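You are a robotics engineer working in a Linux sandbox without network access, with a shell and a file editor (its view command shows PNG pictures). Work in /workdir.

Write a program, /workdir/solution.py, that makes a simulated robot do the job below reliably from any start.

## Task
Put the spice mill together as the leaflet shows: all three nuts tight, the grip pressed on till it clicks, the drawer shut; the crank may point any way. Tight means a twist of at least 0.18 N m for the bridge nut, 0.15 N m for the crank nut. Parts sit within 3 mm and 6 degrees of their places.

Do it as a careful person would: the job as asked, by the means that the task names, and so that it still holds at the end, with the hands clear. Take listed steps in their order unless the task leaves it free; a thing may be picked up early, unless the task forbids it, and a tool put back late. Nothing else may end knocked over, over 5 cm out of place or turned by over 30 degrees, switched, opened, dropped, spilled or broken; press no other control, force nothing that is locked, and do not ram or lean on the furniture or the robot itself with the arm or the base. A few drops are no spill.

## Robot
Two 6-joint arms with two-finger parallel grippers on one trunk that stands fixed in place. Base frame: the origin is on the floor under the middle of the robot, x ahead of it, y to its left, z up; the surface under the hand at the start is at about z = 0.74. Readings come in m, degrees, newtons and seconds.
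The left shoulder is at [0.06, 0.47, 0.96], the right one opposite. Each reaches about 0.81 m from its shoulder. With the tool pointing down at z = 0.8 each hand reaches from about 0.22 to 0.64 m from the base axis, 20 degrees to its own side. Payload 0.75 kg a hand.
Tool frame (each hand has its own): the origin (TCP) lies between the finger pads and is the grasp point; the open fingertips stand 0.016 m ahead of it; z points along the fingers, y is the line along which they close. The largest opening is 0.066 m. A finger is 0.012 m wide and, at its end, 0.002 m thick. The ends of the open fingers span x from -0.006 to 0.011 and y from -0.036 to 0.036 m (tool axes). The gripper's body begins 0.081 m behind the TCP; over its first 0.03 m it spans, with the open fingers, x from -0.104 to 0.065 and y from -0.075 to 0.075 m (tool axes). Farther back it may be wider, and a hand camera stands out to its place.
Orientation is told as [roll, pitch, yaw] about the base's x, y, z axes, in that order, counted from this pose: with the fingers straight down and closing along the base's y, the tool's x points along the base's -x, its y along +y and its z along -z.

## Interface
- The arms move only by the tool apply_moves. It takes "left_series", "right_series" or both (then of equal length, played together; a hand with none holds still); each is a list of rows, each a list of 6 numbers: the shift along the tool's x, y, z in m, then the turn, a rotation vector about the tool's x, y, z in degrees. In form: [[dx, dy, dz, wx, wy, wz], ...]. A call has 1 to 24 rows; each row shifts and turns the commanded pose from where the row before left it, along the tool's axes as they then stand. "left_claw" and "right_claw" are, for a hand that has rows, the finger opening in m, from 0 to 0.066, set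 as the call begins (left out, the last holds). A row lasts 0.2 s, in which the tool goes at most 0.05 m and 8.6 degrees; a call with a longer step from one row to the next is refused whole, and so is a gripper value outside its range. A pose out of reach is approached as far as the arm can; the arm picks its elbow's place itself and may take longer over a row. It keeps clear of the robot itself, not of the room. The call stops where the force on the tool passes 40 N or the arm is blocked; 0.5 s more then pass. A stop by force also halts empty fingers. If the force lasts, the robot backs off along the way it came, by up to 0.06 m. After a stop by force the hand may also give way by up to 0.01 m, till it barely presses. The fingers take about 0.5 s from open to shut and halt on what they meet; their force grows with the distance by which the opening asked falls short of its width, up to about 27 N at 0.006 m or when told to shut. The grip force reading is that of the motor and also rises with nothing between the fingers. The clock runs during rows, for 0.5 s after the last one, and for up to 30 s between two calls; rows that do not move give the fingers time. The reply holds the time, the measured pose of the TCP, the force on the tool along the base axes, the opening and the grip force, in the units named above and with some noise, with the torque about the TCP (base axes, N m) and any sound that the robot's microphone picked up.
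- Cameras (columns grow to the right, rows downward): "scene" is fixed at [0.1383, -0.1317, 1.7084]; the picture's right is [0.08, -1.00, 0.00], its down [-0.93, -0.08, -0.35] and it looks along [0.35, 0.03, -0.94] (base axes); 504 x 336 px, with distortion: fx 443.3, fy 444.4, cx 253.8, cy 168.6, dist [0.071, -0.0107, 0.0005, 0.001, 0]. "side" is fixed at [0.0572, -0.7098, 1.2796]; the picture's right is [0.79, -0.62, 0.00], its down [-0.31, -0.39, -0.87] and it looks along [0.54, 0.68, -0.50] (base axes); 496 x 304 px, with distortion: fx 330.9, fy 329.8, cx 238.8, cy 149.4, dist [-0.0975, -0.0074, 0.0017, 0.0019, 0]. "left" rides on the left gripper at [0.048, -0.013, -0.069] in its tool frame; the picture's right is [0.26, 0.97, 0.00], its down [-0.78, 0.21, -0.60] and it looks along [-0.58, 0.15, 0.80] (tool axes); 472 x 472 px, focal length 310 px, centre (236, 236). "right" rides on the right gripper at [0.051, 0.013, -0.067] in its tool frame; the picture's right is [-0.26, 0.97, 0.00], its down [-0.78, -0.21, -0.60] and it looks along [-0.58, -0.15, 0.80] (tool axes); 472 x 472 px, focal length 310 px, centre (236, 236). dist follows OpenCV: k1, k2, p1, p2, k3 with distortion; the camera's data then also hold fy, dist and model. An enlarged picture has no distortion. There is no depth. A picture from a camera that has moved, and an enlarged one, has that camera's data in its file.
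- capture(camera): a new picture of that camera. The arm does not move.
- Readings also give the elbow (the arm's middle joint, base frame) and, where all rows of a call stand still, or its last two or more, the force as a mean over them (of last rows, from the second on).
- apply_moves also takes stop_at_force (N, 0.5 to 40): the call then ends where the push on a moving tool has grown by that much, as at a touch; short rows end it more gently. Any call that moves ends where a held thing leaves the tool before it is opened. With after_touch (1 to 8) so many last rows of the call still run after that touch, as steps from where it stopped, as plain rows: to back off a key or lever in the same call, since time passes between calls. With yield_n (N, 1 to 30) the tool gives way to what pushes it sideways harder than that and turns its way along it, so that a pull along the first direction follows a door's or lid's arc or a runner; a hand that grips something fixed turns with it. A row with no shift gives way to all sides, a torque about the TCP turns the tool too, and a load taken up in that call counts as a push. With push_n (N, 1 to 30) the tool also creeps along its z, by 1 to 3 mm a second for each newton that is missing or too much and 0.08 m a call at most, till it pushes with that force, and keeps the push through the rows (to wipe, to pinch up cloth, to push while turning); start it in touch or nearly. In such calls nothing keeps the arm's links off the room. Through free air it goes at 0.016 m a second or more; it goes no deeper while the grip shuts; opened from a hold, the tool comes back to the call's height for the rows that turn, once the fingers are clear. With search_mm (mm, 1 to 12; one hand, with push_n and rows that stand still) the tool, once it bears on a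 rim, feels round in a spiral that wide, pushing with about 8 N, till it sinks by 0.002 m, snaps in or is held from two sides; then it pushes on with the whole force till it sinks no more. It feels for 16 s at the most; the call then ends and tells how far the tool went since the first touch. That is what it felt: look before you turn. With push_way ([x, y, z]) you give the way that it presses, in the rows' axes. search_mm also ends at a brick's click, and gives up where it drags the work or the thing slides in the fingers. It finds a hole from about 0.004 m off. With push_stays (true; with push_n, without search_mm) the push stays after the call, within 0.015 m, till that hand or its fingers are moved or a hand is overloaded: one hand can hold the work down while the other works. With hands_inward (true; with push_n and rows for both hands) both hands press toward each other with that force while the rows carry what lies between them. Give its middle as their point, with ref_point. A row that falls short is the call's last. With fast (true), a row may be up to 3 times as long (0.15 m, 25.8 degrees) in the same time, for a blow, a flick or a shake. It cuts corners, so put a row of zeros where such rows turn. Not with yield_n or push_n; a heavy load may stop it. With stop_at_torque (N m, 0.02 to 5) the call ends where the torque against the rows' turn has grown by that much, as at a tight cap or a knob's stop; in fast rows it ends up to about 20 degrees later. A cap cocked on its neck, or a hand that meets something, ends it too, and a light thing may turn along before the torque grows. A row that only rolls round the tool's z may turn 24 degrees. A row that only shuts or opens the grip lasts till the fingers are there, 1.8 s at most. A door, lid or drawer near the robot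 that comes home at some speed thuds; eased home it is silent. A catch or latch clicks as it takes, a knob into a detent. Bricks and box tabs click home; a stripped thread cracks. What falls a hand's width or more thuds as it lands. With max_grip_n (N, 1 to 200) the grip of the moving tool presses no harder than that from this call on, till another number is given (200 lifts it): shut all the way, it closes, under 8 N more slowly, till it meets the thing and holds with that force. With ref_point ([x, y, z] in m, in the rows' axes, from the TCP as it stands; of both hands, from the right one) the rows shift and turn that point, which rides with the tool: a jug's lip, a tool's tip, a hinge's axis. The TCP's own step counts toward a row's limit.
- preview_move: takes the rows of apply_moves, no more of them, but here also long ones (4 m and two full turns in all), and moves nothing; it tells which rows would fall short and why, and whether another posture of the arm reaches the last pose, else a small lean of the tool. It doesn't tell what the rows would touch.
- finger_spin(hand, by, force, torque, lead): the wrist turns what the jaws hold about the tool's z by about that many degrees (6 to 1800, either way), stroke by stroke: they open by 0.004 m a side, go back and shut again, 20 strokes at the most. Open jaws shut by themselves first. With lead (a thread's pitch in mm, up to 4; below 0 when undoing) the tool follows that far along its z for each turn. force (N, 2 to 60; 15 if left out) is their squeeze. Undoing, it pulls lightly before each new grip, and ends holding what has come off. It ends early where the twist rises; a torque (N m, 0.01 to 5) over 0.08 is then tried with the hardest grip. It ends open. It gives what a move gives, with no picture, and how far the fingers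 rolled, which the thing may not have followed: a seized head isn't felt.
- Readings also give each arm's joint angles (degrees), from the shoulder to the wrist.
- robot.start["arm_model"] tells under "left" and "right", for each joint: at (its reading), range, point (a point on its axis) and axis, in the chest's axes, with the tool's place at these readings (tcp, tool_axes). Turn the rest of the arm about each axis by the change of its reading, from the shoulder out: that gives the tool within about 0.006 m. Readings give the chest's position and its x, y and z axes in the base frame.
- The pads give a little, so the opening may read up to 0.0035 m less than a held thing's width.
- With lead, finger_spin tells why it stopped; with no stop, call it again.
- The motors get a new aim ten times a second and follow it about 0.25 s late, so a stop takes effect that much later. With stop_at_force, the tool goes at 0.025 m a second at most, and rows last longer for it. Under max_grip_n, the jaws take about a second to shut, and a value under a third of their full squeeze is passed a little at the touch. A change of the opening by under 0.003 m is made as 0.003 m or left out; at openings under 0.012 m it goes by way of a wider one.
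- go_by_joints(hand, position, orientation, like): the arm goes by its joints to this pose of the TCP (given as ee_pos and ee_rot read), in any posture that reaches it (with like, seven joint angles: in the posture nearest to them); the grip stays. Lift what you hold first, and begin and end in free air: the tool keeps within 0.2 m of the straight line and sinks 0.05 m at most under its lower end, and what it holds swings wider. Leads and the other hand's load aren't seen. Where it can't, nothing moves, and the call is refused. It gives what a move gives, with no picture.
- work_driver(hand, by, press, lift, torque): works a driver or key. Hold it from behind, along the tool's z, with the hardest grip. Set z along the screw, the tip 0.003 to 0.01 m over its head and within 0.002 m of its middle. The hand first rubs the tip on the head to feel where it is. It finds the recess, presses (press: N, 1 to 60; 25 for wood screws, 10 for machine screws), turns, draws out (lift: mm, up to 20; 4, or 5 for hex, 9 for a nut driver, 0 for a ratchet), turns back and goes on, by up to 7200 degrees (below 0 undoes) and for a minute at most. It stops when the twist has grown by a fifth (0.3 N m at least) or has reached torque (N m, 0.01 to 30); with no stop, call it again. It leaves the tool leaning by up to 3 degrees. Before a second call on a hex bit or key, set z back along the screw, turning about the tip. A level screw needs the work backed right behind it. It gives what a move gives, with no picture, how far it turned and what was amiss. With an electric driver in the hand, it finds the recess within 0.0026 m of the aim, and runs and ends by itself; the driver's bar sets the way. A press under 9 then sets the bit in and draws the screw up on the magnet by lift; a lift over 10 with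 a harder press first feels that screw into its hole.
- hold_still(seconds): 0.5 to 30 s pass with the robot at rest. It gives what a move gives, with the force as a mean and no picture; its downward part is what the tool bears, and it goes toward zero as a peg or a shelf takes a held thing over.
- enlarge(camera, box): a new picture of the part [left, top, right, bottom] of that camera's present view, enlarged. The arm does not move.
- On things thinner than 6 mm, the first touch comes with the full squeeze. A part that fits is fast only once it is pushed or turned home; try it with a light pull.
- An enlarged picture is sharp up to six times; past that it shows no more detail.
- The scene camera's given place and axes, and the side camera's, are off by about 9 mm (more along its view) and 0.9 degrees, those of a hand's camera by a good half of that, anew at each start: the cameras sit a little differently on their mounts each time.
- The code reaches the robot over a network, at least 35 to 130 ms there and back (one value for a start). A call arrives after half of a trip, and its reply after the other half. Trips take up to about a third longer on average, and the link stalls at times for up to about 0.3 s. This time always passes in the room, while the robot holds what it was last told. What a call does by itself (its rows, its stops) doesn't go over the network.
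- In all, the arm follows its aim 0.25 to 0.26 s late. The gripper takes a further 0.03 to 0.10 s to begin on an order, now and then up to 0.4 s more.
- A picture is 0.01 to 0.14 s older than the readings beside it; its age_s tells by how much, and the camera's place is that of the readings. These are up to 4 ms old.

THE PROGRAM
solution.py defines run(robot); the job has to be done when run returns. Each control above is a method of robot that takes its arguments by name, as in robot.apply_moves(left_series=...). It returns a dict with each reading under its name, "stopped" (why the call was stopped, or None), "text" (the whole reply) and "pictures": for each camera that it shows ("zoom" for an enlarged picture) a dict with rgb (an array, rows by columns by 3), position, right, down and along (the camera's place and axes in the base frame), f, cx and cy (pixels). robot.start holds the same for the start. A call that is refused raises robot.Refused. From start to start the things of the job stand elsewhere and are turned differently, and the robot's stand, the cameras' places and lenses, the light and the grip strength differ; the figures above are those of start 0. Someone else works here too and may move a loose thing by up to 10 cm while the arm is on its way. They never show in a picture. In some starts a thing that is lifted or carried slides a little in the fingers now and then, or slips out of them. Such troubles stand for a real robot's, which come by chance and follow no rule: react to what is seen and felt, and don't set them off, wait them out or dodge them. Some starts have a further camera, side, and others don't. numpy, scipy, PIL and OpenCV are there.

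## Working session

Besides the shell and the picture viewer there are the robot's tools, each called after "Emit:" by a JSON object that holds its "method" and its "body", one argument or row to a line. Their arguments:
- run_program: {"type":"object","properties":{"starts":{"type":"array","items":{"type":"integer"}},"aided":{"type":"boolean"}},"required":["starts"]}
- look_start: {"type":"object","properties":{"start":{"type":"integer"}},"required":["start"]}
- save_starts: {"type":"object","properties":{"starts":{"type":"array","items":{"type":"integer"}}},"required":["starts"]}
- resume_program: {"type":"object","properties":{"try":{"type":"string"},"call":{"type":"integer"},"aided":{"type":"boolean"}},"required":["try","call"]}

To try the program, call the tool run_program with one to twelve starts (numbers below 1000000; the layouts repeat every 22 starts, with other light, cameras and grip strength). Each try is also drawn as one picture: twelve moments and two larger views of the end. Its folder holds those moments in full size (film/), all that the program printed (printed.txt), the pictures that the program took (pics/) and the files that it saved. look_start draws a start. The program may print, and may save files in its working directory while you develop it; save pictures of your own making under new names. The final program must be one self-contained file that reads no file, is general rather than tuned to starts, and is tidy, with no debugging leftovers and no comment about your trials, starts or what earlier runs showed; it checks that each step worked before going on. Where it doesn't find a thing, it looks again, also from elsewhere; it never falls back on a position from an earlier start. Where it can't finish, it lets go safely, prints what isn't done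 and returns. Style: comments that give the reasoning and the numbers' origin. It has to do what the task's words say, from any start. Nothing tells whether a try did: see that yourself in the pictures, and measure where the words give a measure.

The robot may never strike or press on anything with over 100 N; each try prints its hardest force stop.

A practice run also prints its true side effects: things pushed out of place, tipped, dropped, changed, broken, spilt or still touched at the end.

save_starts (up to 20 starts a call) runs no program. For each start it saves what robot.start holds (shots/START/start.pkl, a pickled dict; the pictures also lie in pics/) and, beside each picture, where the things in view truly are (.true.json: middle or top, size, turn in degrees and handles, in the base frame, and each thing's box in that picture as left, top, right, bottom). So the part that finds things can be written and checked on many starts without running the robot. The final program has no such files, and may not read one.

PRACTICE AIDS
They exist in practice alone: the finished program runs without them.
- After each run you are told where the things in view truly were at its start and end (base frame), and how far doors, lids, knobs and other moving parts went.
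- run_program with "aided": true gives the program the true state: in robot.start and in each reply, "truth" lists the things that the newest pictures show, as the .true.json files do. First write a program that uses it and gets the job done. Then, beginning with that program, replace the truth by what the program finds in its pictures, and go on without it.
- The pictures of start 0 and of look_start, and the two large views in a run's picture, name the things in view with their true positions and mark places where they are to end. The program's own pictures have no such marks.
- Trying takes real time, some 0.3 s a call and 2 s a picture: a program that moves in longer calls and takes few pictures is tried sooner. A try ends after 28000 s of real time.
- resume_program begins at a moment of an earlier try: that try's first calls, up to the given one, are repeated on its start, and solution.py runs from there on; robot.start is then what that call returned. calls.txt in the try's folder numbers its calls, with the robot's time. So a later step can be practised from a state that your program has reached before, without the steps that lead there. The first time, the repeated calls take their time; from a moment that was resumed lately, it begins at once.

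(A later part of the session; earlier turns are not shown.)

Emit:
{"method": "run_program", "body": {
  "starts": [54,45,56,30],
  "aided": true
}}

```text
start 54: the program ran to its end; ended at 1976 s after 1297 calls; force stops 0; side effects: none; picture: runs/049_start54/film.png
truly, at the start (base frame, m): spice drawer middle [0.431, 0.15, 0.756], turned -125.0 degrees; burr spindle middle [0.638, 0.093, 0.805], turned -93.0 degrees; ring burr middle [0.434, -0.039, 0.753], turned 84.0 degrees; copper hopper middle [0.475, 0.329, 0.757], turned 111.0 degrees; mill bridge middle [0.662, -0.231, 0.747], turned -94.0 degrees; mill crank middle [0.452, -0.285, 0.752], turned 149.0 degrees; bridge nut middle [0.347, -0.055, 0.748], turned 14.0 degrees; bridge nut middle [0.542, -0.204, 0.748], turned 7.0 degrees; crank nut middle [0.492, -0.129, 0.749], turned -53.0 degrees; crank grip middle [0.337, -0.237, 0.752], turned 150.0 degrees
truly, at the end (base frame, m): spice drawer middle [0.572, -0.02, 0.764], turned -90.0 degrees; burr spindle middle [0.587, -0.019, 0.846], turned 65.0 degrees; ring burr middle [0.587, -0.02, 0.811], turned 47.0 degrees; copper hopper middle [0.587, -0.02, 0.831], turned -31.0 degrees; mill bridge middle [0.586, -0.019, 0.855], turned -90.0 degrees; mill crank middle [0.558, -0.038, 0.896], turned -147.0 degrees; bridge nut middle [0.587, 0.028, 0.87], turned 116.0 degrees; bridge nut middle [0.587, -0.068, 0.87], turned 58.0 degrees; crank nut middle [0.586, -0.02, 0.905], turned 30.0 degrees; crank grip middle [0.528, -0.058, 0.91], turned -168.0 degrees; drip dish middle [0.387, 0.54, 0.748], turned -90.0 degrees; steel infuser middle [0.497, 0.51, 0.763], turned -90.0 degrees; tank lid middle [0.372, 0.72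, 0.753], turned -90.0 degrees; small oak shelf middle [0.488, 0.66, 0.747], turned -90.0 degrees
0. 0.]
   see 1232 cap 0.66 n75 d [  0.03  -0.08   0.7    0.01   0.05 -27.41]
  HEIGHT cap 43 -1.23 0.66 [ 0.03 -0.08  0.7 ] True 30 828.4596062494968
CHECKPOINT 11 call 1242 t 1904.6 wall 1741
==== STEP 12 press the grip on call 1242 t 1904.6
   see 1245 crank 0.87 n91 d [ 0.07  0.3   1.13 -0.35 -2.7   1.18]
  CRANK 0.87 [   0.07    0.3   145.13    3.34   -1.44 -146.78]
PLAN grip right 0.0 0.0 [-5.79  0.   29.39] 40 [-58.57 -38.34 153.7    0.     0.    43.21]
   see 1248 grip 1.00 n164 d [ 0.87  1.38  0.34 -0.08  0.14 -0.03]
   see 1250 grip 0.99 n224 d [ 0.07  0.02  0.6  -0.18  0.35  0.06]
before [ 0.57  0.32 -0.12  0.02 -0.21 -0.01]
width 25.0 [ 0.35  0.47 -0.34  0.14  0.29  0.18]
   see 1262 grip 0.97 n204 d [-0.4   0.02  0.09 -0.94 -0.25 -0.35]
   see 1262 grip 0.97 n204 d [-0.4   0.02  0.09 -0.93 -0.24 -0.35]
    sink [-0.45  0.59 -1.47 -0.04  0.16 -0.04] 0 [-0.5 -0.9  0.9]
   see 1268 mill 0.88 n134 d [-0.98 -0.74 -0.99 -0.06  0.08  0.11]
   see 1268 crank 0.83 n66 d [ 0.    0.39  0.35 -0.02  0.02 -0.54]
   see 1269 grip 0.95 n202 d [-0.02  0.01  0.01 -0.11  0.22 -0.12]
   see 1269 grip 0.96 n202 d [-0.02  0.01  0.01 -0.11  0.23 -0.13]
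    sink [ 0.21  0.01 14.14  0.26 -0.04 -0.15] 2.2 [0.5 1.5 0.8]
    sink [-0.08 -0.71 13.17  0.08 -0.04 -0.08] 4.2 [-0.4  0.3  0.1]
    sink [ 0.37 -0.32 13.44  0.2  -0.31  0.09] 7.5 [ 0.6 -0.5  0.6]
    sink [-0.43 -0.9   9.87 -0.1   0.09  0.07] 0 [-1.1 -1.6  0.9]
    sink [-0.19 -0.16  8.84 -0.04  0.02  0.19] 2.0 [-0.1  0.5  0. ]
    sink [ 1.08 -1.79  6.32 -0.31 -0.01 -0.5 ] 0 [ 0.5 -0.4  0.5]
    sink [ 1.53 -1.54  4.23 -0.37 -0.05 -0.45] 0 [0.4 0.6 0.8]
    sink [ 1.62 -1.34  2.59 -0.24 -0.19 -0.31] 0 [-1.1 -0.7  2. ]
    sink [ 2.04 -0.69  2.59  0.02 -0.51 -0.36] 3.0 [-2.3 -1.2  5.5]
  LEFT grip 15.5 2.6 [ 2.04 -0.69  2.59  0.02 -0.51 -0.36]
   see 1285 grip 0.94 n208 d [-0.19 -0.16  0.02 -0.34  0.44  0.04]
   see 1285 grip 0.94 n208 d [-0.19 -0.16  0.02 -0.35  0.45  0.04]
  FOLLOWED [ 1.69 -1.08  2.58 -0.34 -0.04 -0.33]
    press [-0.83  0.44 -6.    0.17  0.02  0.16] [-5.2 -4.2 13.4] 
    press [-1.06 -0.22 -6.   -0.06  0.24  0.14] [-6.9 -5.6 15.7] 
   ! 1288 {'heard': 'snap'}
    press [-0.88 -0.91 -6.   -0.36  0.36 -0.14] [-6.2 -5.9 17. ] snap
   see 1293 mill 0.80 n229 d [ 0.75  0.06 -0.23  0.32 -0.49 -0.18]
   see 1293 grip 1.00 n48 d [-0.47 -0.07  2.23 -0.47 -0.05 -0.  ]
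  SEATED grip 1.0 48 [-0.45 -0.05  2.23 -0.47 -0.05  0.  ]
CHECKPOINT 12 call 1294 t 1968.4 wall 1813
END t 1975.7 calls 1297 wall 1816

start 45: the program ran to its end; ended at 1682 s after 1105 calls; force stops 2, the hardest at 40 N; side effects: none; picture: runs/049_start45/film.png
truly, at the start (base frame, m): spice drawer middle [0.336, 0.236, 0.756], turned -79.0 degrees; burr spindle middle [0.487, 0.167, 0.805], turned -69.0 degrees; ring burr middle [0.342, 0.135, 0.753], turned -93.0 degrees; copper hopper middle [0.629, 0.295, 0.757], turned -1.0 degrees; mill bridge middle [0.232, -0.13, 0.747], turned 91.0 degrees; mill crank middle [0.482, -0.087, 0.752], turned 174.0 degrees; bridge nut middle [0.418, -0.256, 0.748], turned 110.0 degrees; bridge nut middle [0.364, -0.071, 0.748], turned -103.0 degrees; crank nut middle [0.303, -0.078, 0.749], turned 134.0 degrees; crank grip middle [0.559, 0.013, 0.752], turned 128.0 degrees; spindle block middle [0.487, 0.167, 0.749], turned -69.0 degrees
truly, at the end (base frame, m): spice drawer middle [0.471, 0.03, 0.764], turned -90.0 degrees; burr spindle middle [0.487, 0.03, 0.846], turned -54.0 degrees; ring burr middle [0.486, 0.03, 0.811], turned -79.0 degrees; copper hopper middle [0.486, 0.029, 0.831], turned -80.0 degrees; mill bridge middle [0.486, 0.03, 0.855], turned 90.0 degrees; mill crank middle [0.455, 0.019, 0.896], turned -161.0 degrees; bridge nut middle [0.487, -0.018, 0.87], turned 12.0 degrees; bridge nut middle [0.487, 0.078, 0.87], turned -49.0 degrees; crank nut middle [0.486, 0.03, 0.905], turned -165.0 degrees; crank grip middle [0.559, 0.013, 0.752], turned 128.0 degrees; steel infuser middle [0.397, 0.56, 0.763], turned -90.0 degrees; drip dish middle [0.287, 0.59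, 0.748], turned -90.0 degrees; cacao vial middle [0.477, -0.67, 0.784], turned -69.0 degrees; water tank middle [0.527, 0.64, 0.791], turned -90.0 degrees; small oak shelf middle [0.389, 0.71, 0.747], turned -90.0 degrees; drip nozzle middle [0.521, 0.56, 0.768], turned -90.0 degrees
-16.82   0.     0.     0.     0.44]
inspect grip 0.99 [ 55.95 -16.01   7.74  -0.29  75.2    0.37]
Trying to press the grip on: no hand can get at the grip.
   see 1015 crank 0.69 n74 d [ 0.05  0.32 -0.24  0.05  0.47 -0.92]
  CRANK 0.69 [   0.05    0.32  143.76   -0.65    0.18 -160.92]
survey grip 0.9 [ 72.11 -16.78   0.     0.     0.     0.51]
inspect grip 0.99 [ 56.2  -15.96   7.74  -0.29  75.2    0.38]
Trying to press the grip on: no hand can get at the grip.
   see 1028 crank 0.70 n74 d [ 0.03  0.33 -0.13  0.05  0.24 -0.89]
  CRANK 0.7 [   0.03    0.33  143.87   -0.32    0.14 -160.89]
survey grip 0.64 [-103.84 -470.88    0.      0.      0.     -0.11]
inspect grip 0.07 [-161.15 -465.81    7.74  -13.34   74.36   17.33]
Trying to press the grip on: the grip is not where it seemed to be.
   see 1041 crank 0.71 n77 d [ 0.14  0.39  0.08  0.09  0.   -0.82]
  CRANK 0.71 [   0.14    0.39  144.08    0.02    0.12 -160.82]
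survey grip 0.63 [ -90.05 -461.2     7.74   55.08   60.16  -71.52]
inspect grip 0.06 [-115.74 -464.86    7.74  -99.11   18.3   128.69]
Trying to press the grip on: the grip is not where it seemed to be.
   see 1054 crank 0.71 n75 d [-0.15  0.25  0.22  0.13 -0.51 -0.85]
  CRANK 0.71 [  -0.15    0.25  144.22    0.75    0.06 -160.85]
survey grip 0.62 [  83.36 -470.64    0.      0.      0.     -0.06]
inspect grip 0.08 [  28.19 -464.1     7.74  -13.55   74.33   17.6 ]
Trying to press the grip on: the grip is not where it seemed to be.
   see 1067 crank 0.75 n76 d [ 0.14  0.36  0.04  0.04  0.13 -0.89]
  CRANK 0.75 [   0.14    0.36  144.04   -0.17    0.09 -160.89]
survey grip 0.68 [-129.2  -469.89    7.74  106.24    6.73 -137.96]
inspect grip 0.06 [-174.28 -464.81    7.74  -99.62   17.54  129.36]
Trying to press the grip on: the grip is not where it seemed to be.
   see 1080 crank 0.73 n73 d [ 0.16  0.41  0.35  0.09 -0.46 -0.82]
  CRANK 0.73 [   0.16    0.41  144.35    0.66    0.01 -160.81]
survey grip 0.9 [ 72.16 -16.75   0.     0.     0.     0.45]
inspect grip 0.99 [ 56.82 -16.98   7.74  -1.23  75.19   1.59]
Trying to press the grip on: no hand can get at the grip.
   see 1093 crank 0.66 n74 d [-0.05  0.32 -0.19  0.1   0.33 -0.87]
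  CRANK 0.66 [  -0.05    0.32  143.81   -0.44    0.22 -160.86]
survey grip 0.55 [ 118.32 -470.83    0.      0.      0.      0.07]
inspect grip 0.07 [  55.41 -464.      7.74  -13.32   74.36   17.29]
Trying to press the grip on: the grip is not where it seemed to be.
GAVE UP press the grip on
END t 1681.8 calls 1105 wall 1485

start 56: the program ran to its end; ended at 1825 s after 1172 calls; force stops 0; side effects: none; picture: runs/049_start56/film.png
truly, at the start (base frame, m): spice drawer middle [0.282, 0.049, 0.756], turned -34.0 degrees; burr spindle middle [0.494, 0.249, 0.805], turned -108.0 degrees; ring burr middle [0.321, 0.162, 0.753], turned 9.0 degrees; copper hopper middle [0.325, 0.361, 0.757], turned -82.0 degrees; mill bridge middle [0.407, -0.072, 0.747], turned 141.0 degrees; mill crank middle [0.446, 0.162, 0.752], turned -8.0 degrees; bridge nut middle [0.59, -0.345, 0.748], turned -151.0 degrees; bridge nut middle [0.429, -0.24, 0.748], turned -95.0 degrees; crank nut middle [0.663, -0.193, 0.749], turned -6.0 degrees; crank grip middle [0.631, 0.02, 0.752], turned -159.0 degrees; spindle block middle [0.494, 0.249, 0.749], turned -108.0 degrees
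truly, at the end (base frame, m): spice drawer middle [0.521, 0.031, 0.764], turned -90.0 degrees; burr spindle middle [0.537, 0.03, 0.846], turned 89.0 degrees; ring burr middle [0.537, 0.031, 0.811], turned -131.0 degrees; copper hopper middle [0.536, 0.031, 0.831], turned -33.0 degrees; mill bridge middle [0.537, 0.031, 0.855], turned 89.0 degrees; mill crank middle [0.504, 0.04, 0.896], turned 163.0 degrees; bridge nut middle [0.537, 0.078, 0.87], turned -20.0 degrees; bridge nut middle [0.537, -0.018, 0.87], turned 130.0 degrees; crank nut middle [0.537, 0.03, 0.905], turned -33.0 degrees; crank grip middle [0.469, 0.05, 0.91], turned 93.0 degrees; drip dish middle [0.337, 0.59, 0.748], turned -90.0 degrees; steel infuser middle [0.447, 0.56, 0.763], turned -90.0 degrees; small oak shelf middle [0.438, 0.71, 0.747], turned -90.0 degrees; tank lid middle [0.322, 0.77, 0.753], turned -90.0 degrees; cacao vial middle [0.527, -0.67, 0.784], turned -69.0 degrees; water tank middle [0.577, 0.64, 0.791], turned -90.0 degrees
9 -0.63 -0.28] 7.3 [-1.3  1.7  5.1]
  LEFT grip 15.5 14.1 [ 1.68 -0.32 14.09 -0.09 -0.63 -0.28]
   see 1133 mill 0.90 n44 d [-1.72  0.28  0.18 -0.16  0.01 -0.28]
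   see 1133 crank 0.82 n82 d [-0.91 -0.33  0.32 -0.03  0.05 -1.56]
   see 1134 grip 0.92 n221 d [-0.05  0.08  0.01  0.05  0.14  0.28]
   see 1134 grip 0.93 n221 d [-0.05  0.08  0.01  0.05  0.14  0.29]
    sink [-0.45 -4.04  8.09 -0.68 -0.16  0.09] 3.8 [ 2.2 -3.5 -0.4]
    sink [-0.36 -3.13  6.87 -0.52 -0.1  -0.06] 0 [ 2.1 -1.1 -0.9]
    sink [-0.54 -0.73  4.59 -0.08 -0.02 -0.11] 0 [ 2.2 -2.9 -0.9]
    sink [ 0.73  0.92  2.76 -0.17 -0.09 -0.11] 0 [ 0.7 -1.9  0.2]
    sink [ 0.75  1.32  2.58 -0.14  0.    0.1 ] 2.8 [-0.5  0.7 -1. ]
    sink [ 0.76  1.51  2.5  -0.09 -0.02  0.17] 5.7 [-0.2  1.4 -0.6]
    sink [ 0.86  1.41  2.6  -0.15 -0.    0.2 ] 8.8 [-1.5  1.1  0.6]
    sink [ 0.77  2.21 -0.18  0.22  0.08  0.28] 0 [-1.2  2.6  0.7]
    sink [ 0.71 -1.13 18.98 -0.28 -0.17  0.  ] 4.0 [-0.3 -0.8  1.3]
    sink [ 0.78 -1.88 17.79 -0.41 -0.34  0.01] 0 [0.3 0.3 1.2]
    sink [-1.34 -1.3  13.85  0.07  0.05 -0.61] 0 [0.8 0.5 0.9]
    sink [-0.13 -0.95 13.42 -0.33 -0.27  0.16] 2.6 [-1.   0.3  2.5]
    sink [-0.74 -0.93  9.63  0.01 -0.06  0.06] 0 [ 0.9 -0.2  0.8]
    sink [-0.55 -0.86  5.34  0.19  0.08  0.21] 0 [ 0.5 -0.3  0.2]
    sink [-0.18 -1.18  3.23  0.19  0.09  0.1 ] 0 [-0.6  0.1  0.9]
    sink [-0.12 -1.14  1.61 -0.   -0.05  0.02] 0 [-0.9 -1.3  2.7]
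    sink [-0.04 -1.67  1.62 -0.13 -0.22  0.04] 2.1 [-1.2  0.1  4.1]
    sink [-1.26 -3.28  1.02 -0.17 -0.32 -0.17] 4.5 [-3.4  1.5  6.2]
  LEFT grip 15.5 1.0 [-1.26 -3.28  1.02 -0.17 -0.32 -0.17]
   see 1155 grip 0.97 n224 d [-0.15  0.07  0.02  0.14  0.3  -0.34]
   see 1155 grip 0.97 n224 d [-0.15  0.07  0.02  0.14  0.3  -0.34]
  FOLLOWED [-1.21 -3.1   1.51 -0.09 -0.04 -0.47]
    press [ 0.61  1.51 -6.    0.05  0.02  0.24] [-4.1  1.3 10.7] 
    press [ 0.87  2.83 -6.    0.24  0.26  0.33] [-4.4  0.9 14.7] 
    press [ 1.19  3.1  -6.    0.26  0.4   0.5 ] [-4.5  0.2 16.1] 
   ! 1159 {'heard': 'snap'}
    press [ 1.25  3.12 -6.    0.4   0.41  0.41] [-3.2 -1.  17.4] snap
   see 1166 mill 0.87 n94 d [-0.35  0.5  -0.23 -0.19  0.01  0.06]
   see 1166 grip 0.13 n50 d [ 0.38  0.17  4.77 -0.08  0.01  0.  ]
   see 1167 mill 0.88 n92 d [-0.28  0.19  0.06 -0.14 -0.    0.  ]
   see 1167 grip 0.97 n55 d [ 0.64 12.8   1.47  0.67  0.83 -0.  ]
  SEATED grip 0.97 55 [ 0.64 12.8   1.5   0.67  0.83  0.  ]
CHECKPOINT 12 call 1168 t 1816.4 wall 1652
END t 1825.3 calls 1172 wall 1657

start 30: the program ran to its end; ended at 1711 s after 1311 calls; force stops 1, the hardest at 40 N; side effects: none; picture: runs/049_start30/film.png
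truly, at the start (base frame, m): spice drawer middle [0.391, 0.101, 0.756], turned -33.0 degrees; burr spindle middle [0.6, 0.162, 0.805], turned -66.0 degrees; ring burr middle [0.439, 0.233, 0.753], turned -159.0 degrees; copper hopper middle [0.558, 0.285, 0.757], turned 126.0 degrees; mill bridge middle [0.561, -0.208, 0.747], turned -147.0 degrees; mill crank middle [0.495, 0.125, 0.752], turned 82.0 degrees; bridge nut middle [0.414, -0.172, 0.748], turned 9.0 degrees; bridge nut middle [0.415, -0.334, 0.748], turned -96.0 degrees; crank nut middle [0.472, -0.228, 0.749], turned 13.0 degrees; crank grip middle [0.46, -0.067, 0.752], turned 105.0 degrees; spindle block middle [0.6, 0.162, 0.749], turned -66.0 degrees
truly, at the end (base frame, m): spice drawer middle [0.572, -0.02, 0.764], turned -90.0 degrees; burr spindle middle [0.587, -0.019, 0.846], turned -41.0 degrees; ring burr middle [0.586, -0.02, 0.811], turned 56.0 degrees; copper hopper middle [0.586, -0.021, 0.831], turned 21.0 degrees; mill bridge middle [0.586, -0.02, 0.855], turned -90.0 degrees; mill crank middle [0.567, 0.009, 0.893], turned 124.0 degrees; bridge nut middle [0.587, 0.028, 0.87], turned 140.0 degrees; bridge nut middle [0.587, -0.068, 0.87], turned 27.0 degrees; crank nut middle [0.677, 0.168, 0.752], turned -96.0 degrees; crank grip middle [0.323, 0.004, 0.752], turned 130.0 degrees
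1.06  0.13  0.01  0.27]
Trying to tighten the crank nut: the cap is not where it was.
survey cap 0.71 [ 80.83 189.68  13.07   2.27  89.98  -2.27]
   see 1216 crank 0.76 n124 d [-0.46  0.7   0.46 -0.11 -1.46  0.31]
  CRANK 0.76 [ -0.46   0.7  144.46  -1.65  -0.72 124.3 ]
inspect cap 0.39 [ 81.47 188.27  13.07   3.98  89.94  -3.98]
CARRY cap left 1.1 0.5 [-10.03   0.     1.47   0.    48.     0.  ] [-188.44    8.86   13.07   76.58   64.26  -76.58]
   see 1221 cap 0.17 n344 d [ 3.98 -0.09  5.09  0.15  0.14  3.02]
Trying to tighten the crank nut: the cap is not where it was.
survey cap 0.72 [ 80.78 189.61  13.07   2.19  89.98  -2.19]
   see 1243 crank 0.75 n125 d [-0.42  0.65  0.41 -0.07 -1.48  0.3 ]
  CRANK 0.75 [ -0.42   0.65 144.41  -1.65  -0.78 124.29]
inspect cap 0.36 [  95.39  191.51    4.89   39.15   23.15 -113.7 ]
SHOVE cap left 1.4 [ 90.61 160.55  19.26  19.76 138.83  -7.19] [-13.98  52.16   0.  ] [ 78.06 231.55   4.89  32.66  27.94 -94.87]
   see 1249 cap 0.11 n300 d [-0.55  1.03  0.55  0.11  0.01 -2.88]
Trying to tighten the crank nut: the cap is not where it was.
survey cap 0.7 [ 80.78 189.61  13.07   2.06  89.98  -2.06]
   see 1271 crank 0.75 n124 d [-0.46  0.71  0.52 -0.16 -1.54  0.31]
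  CRANK 0.75 [ -0.46   0.71 144.52  -1.76  -0.72 124.3 ]
inspect cap 0.4 [ 100.91  186.56   13.07 -125.01    4.85  125.01]
PLAN cap left 2.2 0.6 [-6.36  0.   17.36] 45 [-165.   25.    0.   -0.   -0. -100.] right 0.7 3.4 [-6.36  0.   17.36] 45 [  0.    0.  156.    0.    0.   76.3]
CARRY cap left 2.2 0.6 [ -6.36   0.    17.36   0.   135.     0.  ] [-165.   25.    0.   -0.   -0. -100.]
   see 1277 cap 0.33 n213 d [ 0.84  1.54 -0.26 -0.19  0.08 -1.35]
   see 1279 cap 0.27 n301 d [-0.3   0.24  0.54 -0.21  0.01  0.02]
Trying to tighten the crank nut: the cap is not where it was.
survey cap 0.7 [ 80.78 189.58  13.07   1.97  89.98  -1.97]
   see 1303 crank 0.75 n124 d [-0.45  0.7   0.5  -0.16 -1.51  0.31]
  CRANK 0.75 [ -0.45   0.7  144.5   -1.72  -0.7  124.31]
inspect cap 0.37 [ 101.91  186.17   13.07 -125.17    4.52  125.17]
PLAN cap left 2.2 0.6 [-6.36  0.   17.36] 45 [-165.   25.    0.   -0.   -0. -100.] right 0.7 3.4 [-6.36  0.   17.36] 45 [  0.    0.  156.    0.    0.   76.3]
CARRY cap left 2.2 0.6 [ -6.36   0.    17.36   0.   135.     0.  ] [-165.   25.    0.   -0.   -0. -100.]
   see 1309 cap 0.32 n208 d [-0.06  2.16 -0.29 -0.06 -0.09 -1.6 ]
Trying to tighten the crank nut: the cap is not where it was.
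GAVE UP tighten the crank nut
END t 1710.8 calls 1311 wall 1460
```

```bash
cd /workdir; for s in 54 56; do echo "--- $s"; grep -E "====|Trying|GAVE|CARRY|SHOVE|SEATED|LEFT bridge|  !" runs/049_start$s/printed.txt | cut -c1-150; done
```

```text
--- 54
==== STEP 0 find the mill and its parts call 0 t 0
   ! 36 {'left hand out of reach, approached as far as the arm can': 'row 4 (row 4: the arm is stretched; short by 0.005 m and 0.0 degrees)'}
==== STEP 1 put the drawer in call 105 t 107.2
CARRY ring right 0.0 0.0 [ -3.08   0.    29.46   0.   160.     0.  ] [-240.   50.    0.    0.    0.   60.]
CARRY drawer left 0.4 0.4 [-21.08   0.    26.46   0.   160.     0.  ] [-154.45   25.      0.      0.      0.      0.  ]
==== STEP 2 shut the drawer call 254 t 302.7
==== STEP 3 stand the spindle in the body call 281 t 335.3
SHOVE bridge right 0.1 [  83.58 -280.56   21.5   -20.65  153.78    4.58] [-16.97  16.97   0.  ] [  72.19 -202.41    0.      0.      0.     76.88]
  SEATED spindle 0.75 98 [-0.29 -0.01  0.29 -0.18 -0.16 -0.  ]
==== STEP 4 put the ring burr on call 354 t 436.9
  SEATED ring 0.79 85 [-0.52 -0.12  0.16  1.01 -0.25  0.  ]
==== STEP 5 put the hopper on call 409 t 506.6
  SEATED hopper 0.72 238 [-0.78  0.12  0.42  0.5   0.11  0.  ]
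==== STEP 6 put the bridge on call 456 t 568.9
  LEFT bridge 55.5 0.7 [-0.6   0.71  0.66 -0.53  0.88  0.38]
  LEFT bridge 36 -6.2 [ 0.03 -1.01 -6.24  0.05  0.82 -0.29]
Trying to put the bridge on: the bridge did not go into its place.
  LEFT bridge 55.5 -0.6 [-1.99  1.78 -0.57 -0.39  1.11  0.5 ]
  LEFT bridge 36 -11.5 [  0.31  -0.17 -11.46  -0.49   0.58   0.54]
  LEFT bridge 22 -0.6 [ 1.68  2.54 -0.65 -0.39  1.1   0.73]
  SEATED bridge 0.92 105 [ 0.39 -0.15  0.31  0.33 -0.35 -0.01]
==== STEP 7 run the first bridge nut down call 589 t 724.8
==== STEP 8 tighten the second bridge nut call 717 t 980.8
   ! 815 {'stopped': 'stopped in row 13 (right hand): the torque grew by the amount asked; the commanded pose is now the measured one', 'stopped in ro
   ! 820 {'stopped': 'stopped in row 6 (right hand): the torque grew by the amount asked; the commanded pose is now the measured one', 'stopped in row
==== STEP 9 tighten the first bridge nut call 825 t 1221.3
   ! 840 {'stopped': 'stopped in row 7 (left hand): the torque grew by the amount asked; the commanded pose is now the measured one', 'stopped in row 
   ! 844 {'stopped': 'stopped in row 7 (left hand): the torque grew by the amount asked; the commanded pose is now the measured one', 'stopped in row 
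==== STEP 10 put the crank on call 850 t 1265.0
  SEATED crank 0.9 176 [-0.18  0.78  0.74 -0.18 -1.06  0.41]
==== STEP 11 tighten the crank nut call 898 t 1333.6
CARRY cap right 0.6 0.0 [ -3.08   0.    19.46   0.   160.     0.  ] [-265.   25.    0.    0.    0.   60.]
Trying to tighten the crank nut: the cap is not where it was.
   ! 1222 {'stopped': 'stopped in row 11 (left hand): the torque grew by the amount asked; the commanded pose is now the measured one', 'stopped in ro
   ! 1228 {'stopped': 'stopped in row 9 (left hand): the torque grew by the amount asked; the commanded pose is now the measured one', 'stopped in row
==== STEP 12 press the grip on call 1242 t 1904.6
   ! 1288 {'heard': 'snap'}
  SEATED grip 1.0 48 [-0.45 -0.05  2.23 -0.47 -0.05  0.  ]
--- 56
==== STEP 0 find the mill and its parts call 0 t 0
==== STEP 1 put the drawer in call 88 t 88.7
CARRY drawer left 0.4 0.6 [ -14.92   -0.     26.46 -177.27    0.     31.26] [-30.09 328.61   0.     0.     0.    20.  ]
==== STEP 2 shut the drawer call 174 t 202.2
==== STEP 3 stand the spindle in the body call 200 t 233.0
SHOVE grip left 2.5 [ 66.25 -21.38 100.04  77.96 119.36 -29.24] [27.   46.77  0.  ] [ 92.67  34.88   7.74  11.63  74.56 -15.1 ]
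SHOVE grip left 1.1 [ 92.01  37.77  83.3   61.36 101.45 -39.11] [-13.98  52.16   0.  ] [ 97.4   69.92   7.74  11.9   74.53 -15.45]
SHOVE grip left 0.4 [114.44  51.07 100.04  40.2  133.72 -14.98] [-38.18  38.18   0.  ] [113.78  92.94   7.74 -93.72  25.77 121.7 ]
  SEATED spindle 0.75 79 [0.33 0.17 0.48 0.09 0.   0.  ]
==== STEP 4 put the ring burr on call 344 t 485.6
  SEATED ring 0.75 102 [-0.55  0.59  0.19 -0.35 -0.35  0.  ]
==== STEP 5 put the hopper on call 399 t 549.9
  SEATED hopper 0.89 190 [-0.16  0.54 -0.68 -0.37 -0.21 -0.  ]
==== STEP 6 put the bridge on call 449 t 605.5
  LEFT bridge 55.5 -5.7 [-0.9  -1.1  -5.72  1.76  2.59 -0.53]
  LEFT bridge 36 -0.1 [-0.66  0.55 -0.15  0.74  0.73 -0.25]
  LEFT bridge 22 -0.2 [-0.32  1.2  -0.19  0.84  1.14 -0.39]
  SEATED bridge 0.86 183 [-0.27  0.93  1.04  0.47 -0.14 -0.34]
==== STEP 7 run the first bridge nut down call 508 t 668.0
CARRY nut right 0.0 0.0 [ -3.08   0.    19.46   0.   160.     0.  ] [-215.  -25.    0.    0.    0.   60.]
==== STEP 8 tighten the second bridge nut call 659 t 935.4
   ! 755 {'stopped': 'stopped in row 11 (right hand): the torque grew by the amount asked; the commanded pose is now the measured one', 'stopped in ro
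   ! 759 {'stopped': 'stopped in row 6 (right hand): the torque grew by the amount asked; the commanded pose is now the measured one', 'stopped in row
==== STEP 9 tighten the first bridge nut call 764 t 1165.6
   ! 782 {'stopped': 'stopped in row 9 (left hand): the torque grew by the amount asked; the commanded pose is now the measured one', 'stopped in row 
   ! 787 {'stopped': 'stopped in row 6 (left hand): the torque grew by the amount asked; the commanded pose is now the measured one', 'stopped in row 
==== STEP 10 put the crank on call 792 t 1216.3
  SEATED crank 0.91 144 [ 0.65 -0.    1.47 -1.98  0.57 -1.54]
==== STEP 11 tighten the crank nut call 841 t 1291.8
CARRY cap right 0.7 0.4 [ -4.5    0.    18.79   0.   150.     0.  ] [-215.  -25.    0.    0.    0.  120.]
   ! 1034 {'stopped': 'stopped in row 14 (left hand): the torque grew by the amount asked; the commanded pose is now the measured one', 'stopped in ro
   ! 1039 {'stopped': 'stopped in row 7 (left hand): the torque grew by the amount asked; the commanded pose is now the measured one', 'stopped in row
   ! 1045 {'stopped': 'stopped in row 5 (left hand): the arm was blocked; the commanded pose is now the measured one', 'stopped in row 5 (left hand)':
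Trying to take a hand away: the left arm was stopped on its way: stopped in row 5 (left hand): the arm was blocked; the commanded pose is now the meas
==== STEP 12 press the grip on call 1050 t 1668.5
CARRY grip left 1.6 0.5 [   6.69   -2.06   26.66   10.23 -130.37  -22.99] [-227.22  -35.25    7.74  -88.11  -23.61 -107.35]
   ! 1159 {'heard': 'snap'}
  SEATED grip 0.97 55 [ 0.64 12.8   1.5   0.67  0.83  0.  ]
```

```bash
cd /workdir; for s in 45 30; do echo "--- $s"; grep -E "====|Trying|GAVE|PLAN|CARRY|SHOVE|inspect|survey|SEATED|LEFT bridge|LEFT cap|  !" runs/049_start$s/printed.txt | cut -c1-170 | head -95; done
```

```text
--- 45
==== STEP 0 find the mill and its parts call 0 t 0
survey drawer 0.84 [-141.03  208.72   -0.      0.      0.     10.97]
survey block 0.97 [  0.04 137.6   -0.     0.     0.    21.4 ]
survey hopper 0.88 [142.04 265.43   0.     0.     0.    -0.27]
survey bridge 0.89 [-254.83 -160.32    0.      0.      0.     91.23]
survey crank 0.9 [  29.04 -120.91   -0.      0.      0.    174.26]
survey ring 0.86 [-145.93  105.4     0.      0.      0.     -0.04]
survey nut 0.78 [-123.62 -101.48    0.      0.      0.     -0.22]
survey nut 0.8 [ -69.03 -285.89    0.      0.      0.     -0.34]
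survey cap 0.99 [-183.74 -108.19    0.      0.      0.     15.17]
survey grip 0.56 [-166.88 -461.05    7.74   55.13   60.13  -71.58]
==== STEP 1 put the drawer in call 82 t 97.9
PLAN drawer left 0.5 0.3 [-21.08   0.    26.46] 20 [-52.   0.   9.   0.   3.   0.]
==== STEP 2 shut the drawer call 144 t 175.7
==== STEP 3 stand the spindle in the body call 170 t 209.0
SHOVE bridge right 0.7 [-255.87 -238.56   19.26 -153.79   43.45   55.97] [27.   46.77  0.  ] [-253.5  -124.58    0.      0.      0.    111.33]
inspect bridge 0.77 [-248.6  -126.11    0.      0.      0.    106.72]
SHOVE bridge right 0.6 [-249.09 -193.74   21.5  -164.34   42.96   36.43] [26.87 26.87  0.  ] [-243.9  -117.92    0.      0.      0.    129.62]
inspect bridge 0.84 [-246.77 -108.63    0.      0.      0.    124.35]
PLAN spindle left 0.0 0.2 [-3.08  0.   58.46] 20 [  0.    0.   59.5   0.    0.  -50. ]
  SEATED spindle 0.81 92 [ 0.03 -0.02  0.67 -0.14 -0.14  0.  ]
==== STEP 4 put the ring burr on call 285 t 376.3
PLAN ring left 0.3 0.9 [-3.08  0.   29.46] 20 [  0.   0.  67.   0.   0. -70.]
  SEATED ring 0.87 108 [-0.17  0.41  0.41 -0.29 -0.49 -0.  ]
==== STEP 5 put the hopper on call 339 t 440.1
PLAN hopper left 0.7 1.0 [ -0.   -34.02  38.7 ] 14 [   0.     0.    75.5   -0.    -0.  -120. ]
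   ! 357 {'stopped': 'stopped in row 5 (left hand): the held thing left the tool; the commanded pose is now the measured one', 'stopped in row 5 (left hand)': 
Trying to put the hopper on: the hopper slipped out of the fingers.
survey hopper 0.88 [ 64.01 239.72   0.     0.     0.    -0.07]
inspect hopper 0.8 [ 63.24 239.74  -0.     0.     0.     3.45]
PLAN hopper left 0.5 1.0 [ -0.   -34.02  38.7 ] 14 [   0.     0.    75.5   -0.    -0.  -120. ]
  SEATED hopper 0.87 199 [-0.99  1.09 -0.24  0.15 -0.13 -0.  ]
==== STEP 6 put the bridge on call 417 t 535.5
PLAN bridge right 1.3 1.4 [-19.54   0.    19.09] 38 [  0.    0.  109.5   0.    0.   90. ]
  LEFT bridge 55.5 -0.1 [ 0.66 -0.18 -0.08 -0.2  -0.44  0.22]
  LEFT bridge 36 0.7 [-0.17  0.17  0.69  0.04  0.   -0.42]
  LEFT bridge 22 -0.4 [-0.16 -0.31 -0.42 -0.21  0.2   0.19]
  SEATED bridge 0.79 136 [ 0.04 -0.89  0.27  0.11 -0.49 -0.16]
==== STEP 7 run the first bridge nut down call 492 t 624.5
PLAN nut left 0.1 1.2 [-4.5   0.   18.79] 30 [  0.    48.   122.     0.     0.     6.11]
   ! 523 {'stopped': 'stopped in row 2 (left hand): the force on the tool passed its limit at 40 N (the readings are from after the stop); the commanded pose i
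   ! 524 {'stopped': 'stopped in row 4 (left hand): the force on the tool passed its limit at 40 N (the readings are from after the stop); the commanded pose i
==== STEP 8 tighten the second bridge nut call 591 t 835.0
PLAN nut right 0.5 1.5 [-4.5   0.   18.79] 30 [  0.   -48.   122.     0.     0.   106.62]
   ! 701 {'stopped': 'stopped in row 7 (right hand): the torque grew by the amount asked; the commanded pose is now the measured one', 'stopped in row 7 (right
   ! 705 {'stopped': 'stopped in row 7 (right hand): the torque grew by the amount asked; the commanded pose is now the measured one', 'stopped in row 7 (right
==== STEP 9 tighten the first bridge nut call 710 t 1081.6
   ! 726 {'stopped': 'stopped in row 8 (left hand): the torque grew by the amount asked; the commanded pose is now the measured one', 'stopped in row 8 (left h
   ! 731 {'stopped': 'stopped in row 6 (left hand): the torque grew by the amount asked; the commanded pose is now the measured one', 'stopped in row 6 (left h
==== STEP 10 put the crank on call 736 t 1129.5
PLAN crank right 1.4 0.5 [30.5  -0.   18.29] 30 [   0.    0.  144.   -0.   -0. -150.]
  SEATED crank 0.8 164 [-0.    0.52  0.43  0.28 -0.16 -0.58]
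==== STEP 11 tighten the crank nut call 785 t 1208.6
PLAN cap left 0.4 1.5 [-4.5   0.   18.79] 30 [  0.     0.   156.     0.     0.    20.78]
  LEFT cap 7.5 6.7 [-0.19 -1.23  6.74  0.38 -0.32 -0.15]
   ! 938 {'stopped': 'stopped in row 7 (left hand): the torque grew by the amount asked; the commanded pose is now the measured one', 'stopped in row 7 (left h
   ! 941 {'stopped': 'stopped in row 7 (left hand): the torque grew by the amount asked; the commanded pose is now the measured one', 'stopped in row 7 (left h
==== STEP 12 press the grip on call 952 t 1552.2
PLAN grip right 0.2 0.1 [-5.79  0.   29.39] 40 [-66.1  -23.04 153.7    0.     0.    49.22]
Trying to press the grip on: the grip is not where it was.
survey grip 1.0 [ 145.19 -475.47    0.      0.      0.     -0.  ]
inspect grip 0.08 [  93.32 -463.66    7.74  -13.03   74.4    16.92]
Trying to press the grip on: the grip is not where it seemed to be.
survey grip 0.71 [  23.19 -470.86    0.      0.      0.      0.07]
inspect grip 0.08 [  -4.58 -463.53    7.74  -99.08   18.34  128.66]
Trying to press the grip on: the grip is not where it seemed to be.
survey grip 1.0 [ 163.63 -475.47    0.      0.      0.      0.  ]
inspect grip 0.02 [ 248.49 -463.97    7.74   99.13   18.27 -128.72]
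Trying to press the grip on: the grip is not where it seemed to be.
survey grip 0.9 [ 72.16 -16.82   0.     0.     0.     0.44]
inspect grip 0.99 [ 55.95 -16.01   7.74  -0.29  75.2    0.37]
Trying to press the grip on: no hand can get at the grip.
survey grip 0.9 [ 72.11 -16.78   0.     0.     0.     0.51]
inspect grip 0.99 [ 56.2  -15.96   7.74  -0.29  75.2    0.38]
Trying to press the grip on: no hand can get at the grip.
survey grip 0.64 [-103.84 -470.88    0.      0.      0.     -0.11]
inspect grip 0.07 [-161.15 -465.81    7.74  -13.34   74.36   17.33]
Trying to press the grip on: the grip is not where it seemed to be.
survey grip 0.63 [ -90.05 -461.2     7.74   55.08   60.16  -71.52]
inspect grip 0.06 [-115.74 -464.86    7.74  -99.11   18.3   128.69]
Trying to press the grip on: the grip is not where it seemed to be.
survey grip 0.62 [  83.36 -470.64    0.      0.      0.     -0.06]
inspect grip 0.08 [  28.19 -464.1     7.74  -13.55   74.33   17.6 ]
Trying to press the grip on: the grip is not where it seemed to be.
survey grip 0.68 [-129.2  -469.89    7.74  106.24    6.73 -137.96]
inspect grip 0.06 [-174.28 -464.81    7.74  -99.62   17.54  129.36]
Trying to press the grip on: the grip is not where it seemed to be.
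survey grip 0.9 [ 72.16 -16.75   0.     0.     0.     0.45]
inspect grip 0.99 [ 56.82 -16.98   7.74  -1.23  75.19   1.59]
Trying to press the grip on: no hand can get at the grip.
survey grip 0.55 [ 118.32 -470.83    0.      0.      0.      0.07]
inspect grip 0.07 [  55.41 -464.      7.74  -13.32   74.36   17.29]
Trying to press the grip on: the grip is not where it seemed to be.
GAVE UP press the grip on
--- 30
==== STEP 0 find the mill and its parts call 0 t 0
survey drawer 0.91 [-191.25  130.05    0.      0.      0.     57.27]
survey block 1.0 [ 13.22 182.37   0.     0.     0.    24.12]
survey hopper 0.9 [-29.01 306.25   0.     0.     0.     0.3 ]
survey bridge 0.96 [ -26.52 -188.12    0.      0.      0.     32.92]
survey crank 0.64 [-96.77 112.05   0.     0.     0.    82.16]
survey ring 0.83 [-148.86  253.9     0.      0.      0.      0.21]
survey nut 0.83 [-173.3  -315.14    0.      0.      0.      0.36]
survey nut 0.81 [-173.91 -152.4     0.      0.      0.      0.46]
survey cap 0.9 [-116.2  -208.93    0.      0.      0.     14.49]
survey grip 1.0 [-114.79  -37.91    7.74   91.08   29.11 -118.27]
   ! 38 {'left hand out of reach, approached as far as the arm can': 'row 4 (row 4: the arm is stretched; short by 0.005 m and 0.0 degrees)'}
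==== STEP 1 put the drawer in call 100 t 96.8
CARRY grip right 0.1 0.0 [   7.79    0.     26.5    -0.   -120.     -0.  ] [-257.02   38.82    7.74   39.15  -67.8    50.83]
PLAN drawer right 0.1 0.9 [-22.5    0.    25.79] 30 [-52.   0.   9.   0.   3.   0.]
==== STEP 2 shut the drawer call 224 t 247.0
==== STEP 3 stand the spindle in the body call 251 t 279.2
PLAN spindle left 0.5 0.7 [-6.36  0.   56.36] 45 [  0.    0.   59.5   0.    0.  -30. ]
  SEATED spindle 0.74 93 [ 0.78 -0.69  1.01 -0.57 -1.08 -0.  ]
==== STEP 4 put the ring burr on call 347 t 390.2
PLAN ring left 0.6 1.6 [-7.09  0.   26.54] 52 [  0.   0.  67.   0.   0. -70.]
  SEATED ring 0.72 82 [-0.32 -0.3   0.06 -0.94 -0.56  0.  ]
==== STEP 5 put the hopper on call 395 t 453.0
PLAN hopper left 0.9 1.0 [ -6.16 -33.51  36.65] 40 [  0.    0.   75.5   0.    0.  -70. ]
  SEATED hopper 0.74 215 [-0.75 -0.16  0.1   0.32 -0.18  0.  ]
==== STEP 6 put the bridge on call 457 t 532.5
PLAN bridge right 0.0 0.3 [-3.08  0.   20.46] 20 [ -65. -325.    0.    0.    0.   60.] right 1.6 2.3 [-21.09   0.    17.54] 52 [  0.    0.  109.5   0.    0.   90. ]
CARRY bridge right 0.0 0.3 [ -3.08   0.    20.46   0.   160.     0.  ] [ -65. -325.    0.    0.    0.   60.]
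  LEFT bridge 55.5 -0.0 [-0.51  0.06 -0.01 -1.25  1.17  0.47]
  LEFT bridge 36 -6.6 [-0.76 -1.8  -6.59 -1.07  0.75  0.8 ]
  LEFT bridge 22 -0.4 [-0.23  0.63 -0.44 -0.07  0.66  0.49]
  SEATED bridge 0.9 92 [ 0.26 -0.33  0.02 -0.07 -0.36 -1.11]
==== STEP 7 run the first bridge nut down call 551 t 641.8
PLAN nut right 0.3 0.0 [-3.08  0.   19.46] 20 [-190.   25.    0.    0.    0.   50.] left 0.6 2.1 [-6.36  0.   17.36] 45 [  0.    48.   122.     0.     0.     1.68]
CARRY nut right 0.3 0.0 [ -3.08   0.    19.46   0.   160.     0.  ] [-190.   25.    0.    0.    0.   50.]
==== STEP 8 tighten the second bridge nut call 721 t 954.2
PLAN nut right 0.6 1.9 [-5.54  0.   18.09] 38 [  0.   -48.   122.     0.     0.    85.13]
   ! 756 {'stopped': 'stopped in row 2 (right hand): the force on the tool passed its limit at 40 N (the readings are from after the stop); the commanded pose 
   ! 834 {'stopped': 'stopped in row 14 (right hand): the torque grew by the amount asked; the commanded pose is now the measured one', 'stopped in row 14 (rig
   ! 840 {'stopped': 'stopped in row 6 (right hand): the torque grew by the amount asked; the commanded pose is now the measured one', 'stopped in row 6 (right
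==== STEP 9 tighten the first bridge nut call 845 t 1216.0
   ! 864 {'stopped': 'stopped in row 8 (left hand): the torque grew by the amount asked; the commanded pose is now the measured one', 'stopped in row 8 (left h
   ! 868 {'stopped': 'stopped in row 9 (left hand): the torque grew by the amount asked; the commanded pose is now the measured one', 'stopped in row 9 (left h
==== STEP 10 put the crank on call 877 t 1276.2
PLAN crank left 0.6 0.9 [ 6.36 -0.   16.86] 45 [  0.   0. 144.   0.   0. 120.]
  SEATED crank 0.92 144 [-1.08  0.43  2.03 -0.53 -0.93  4.17]
==== STEP 11 tighten the crank nut call 922 t 1342.0
PLAN cap right 0.6 3.4 [-6.36  0.   17.36] 45 [  0.    0.  156.    0.    0.   76.3]
   ! 957 {'stopped': 'stopped in row 12 (right hand): the held thing left the tool; the commanded pose is now the measured one', 'heard': 'thud', 'stopped in r
Trying to tighten the crank nut: the cap slipped out of the fingers.
survey cap 0.55 [-144.16 -356.84   13.07  -32.47   85.69   32.47]
inspect cap 0.7 [-130.74 -344.01   13.07  108.67   31.97 -108.67]
PLAN cap right 1.1 2.7 [-7.09  0.   16.54] 52 [  0.    0.  156.    0.    0.   82.3]
   ! 1009 {'stopped': 'stopped in row 11 (right hand): the held thing left the tool; the commanded pose is now the measured one', 'heard': 'thud', 'stopped in r
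Trying to tighten the crank nut: the cap slipped out of the fingers.
survey cap 0.72 [ 80.78 189.6   13.07   2.21  89.98  -2.21]
inspect cap 0.39 [  94.92  191.25    4.89   39.23   23.09 -113.92]
SHOVE cap left 1.4 [ 90.12 160.3   19.26  19.8  138.83  -7.21] [-13.98  52.16   0.  ] [ 77.99 231.49   4.89  33.19  27.6  -96.4 ]
Trying to tighten the crank nut: the cap is not where it was.
survey cap 0.69 [ 80.85 189.68  13.07   2.29  89.98  -2.29]
inspect cap 0.44 [ 101.04  186.68   13.07 -124.54    5.8   124.54]
PLAN cap left 2.2 0.6 [-6.36  0.   17.36] 45 [-165.   25.    0.   -0.   -0. -100.] right 0.7 3.4 [-6.36  0.   17.36] 45 [  0.    0.  156.    0.    0.   76.3]
CARRY cap left 2.2 0.6 [ -6.36   0.    17.36   0.   135.     0.  ] [-165.   25.    0.   -0.   -0. -100.]
Trying to tighten the crank nut: the cap is not where it was.
survey cap 0.69 [ 80.8  189.6   13.07   2.    89.98  -2.  ]
inspect cap 0.41 [  94.97  191.34    4.89   39.17   23.13 -113.76]
SHOVE cap left 1.4 [ 90.18 160.39  19.26  19.79 138.83  -7.2 ] [-13.98  52.16   0.  ] [ 77.74 231.44   4.89  32.8   27.85 -95.27]
Trying to tighten the crank nut: the cap is not where it was.
survey cap 0.7 [ 80.81 189.64  13.07   2.11  89.98  -2.11]
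inspect cap 0.38 [  94.84  191.59    4.89   39.05   23.24 -113.4 ]
SHOVE cap left 1.4 [ 90.09 160.61  19.26  19.78 138.83  -7.2 ] [-13.98  52.16   0.  ] [ 77.11 231.44   4.89  32.11  28.3  -93.25]
Trying to tighten the crank nut: the cap is not where it was.
survey cap 0.68 [ 80.78 189.58  13.07   2.08  89.98  -2.08]
inspect cap 0.37 [  95.08  191.24    4.89   39.05   23.24 -113.4 ]
SHOVE cap left 1.4 [ 90.33 160.27  19.26  19.8  138.83  -7.21] [-13.98  52.16   0.  ] [ 77.33 231.09   4.89  32.09  28.31 -93.2 ]
Trying to tighten the crank nut: the cap is not where it was.
survey cap 0.7 [ 80.79 189.65  13.07   2.19  89.98  -2.19]
inspect cap 0.4 [  95.03  191.35    4.89   39.31   23.02 -114.17]
SHOVE cap left 1.4 [ 90.2  160.42  19.26  19.79 138.83  -7.2 ] [-13.98  52.16   0.  ] [ 78.61 231.84   4.89  33.85  27.15 -98.3 ]
Trying to tighten the crank nut: the cap is not where it was.
survey cap 0.71 [ 80.83 189.68  13.07   2.27  89.98  -2.27]
inspect cap 0.39 [ 81.47 188.27  13.07   3.98  89.94  -3.98]
CARRY cap left 1.1 0.5 [-10.03   0.     1.47   0.    48.     0.  ] [-188.44    8.86   13.07   76.58   64.26  -76.58]
Trying to tighten the crank nut: the cap is not where it was.
survey cap 0.72 [ 80.78 189.61  13.07   2.19  89.98  -2.19]
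inspect cap 0.36 [  95.39  191.51    4.89   39.15   23.15 -113.7 ]
SHOVE cap left 1.4 [ 90.61 160.55  19.26  19.76 138.83  -7.19] [-13.98  52.16   0.  ] [ 78.06 231.55   4.89  32.66  27.94 -94.87]
Trying to tighten the crank nut: the cap is not where it was.
survey cap 0.7 [ 80.78 189.61  13.07   2.06  89.98  -2.06]
inspect cap 0.4 [ 100.91  186.56   13.07 -125.01    4.85  125.01]
PLAN cap left 2.2 0.6 [-6.36  0.   17.36] 45 [-165.   25.    0.   -0.   -0. -100.] right 0.7 3.4 [-6.36  0.   17.36] 45 [  0.    0.  156.    0.    0.   76.3]
CARRY cap left 2.2 0.6 [ -6.36   0.    17.36   0.   135.     0.  ] [-165.   25.    0.   -0.   -0. -100.]
Trying to tighten the crank nut: the cap is not where it was.
survey cap 0.7 [ 80.78 189.58  13.07   1.97  89.98  -1.97]
inspect cap 0.37 [ 101.91  186.17   13.07 -125.17    4.52  125.17]
```

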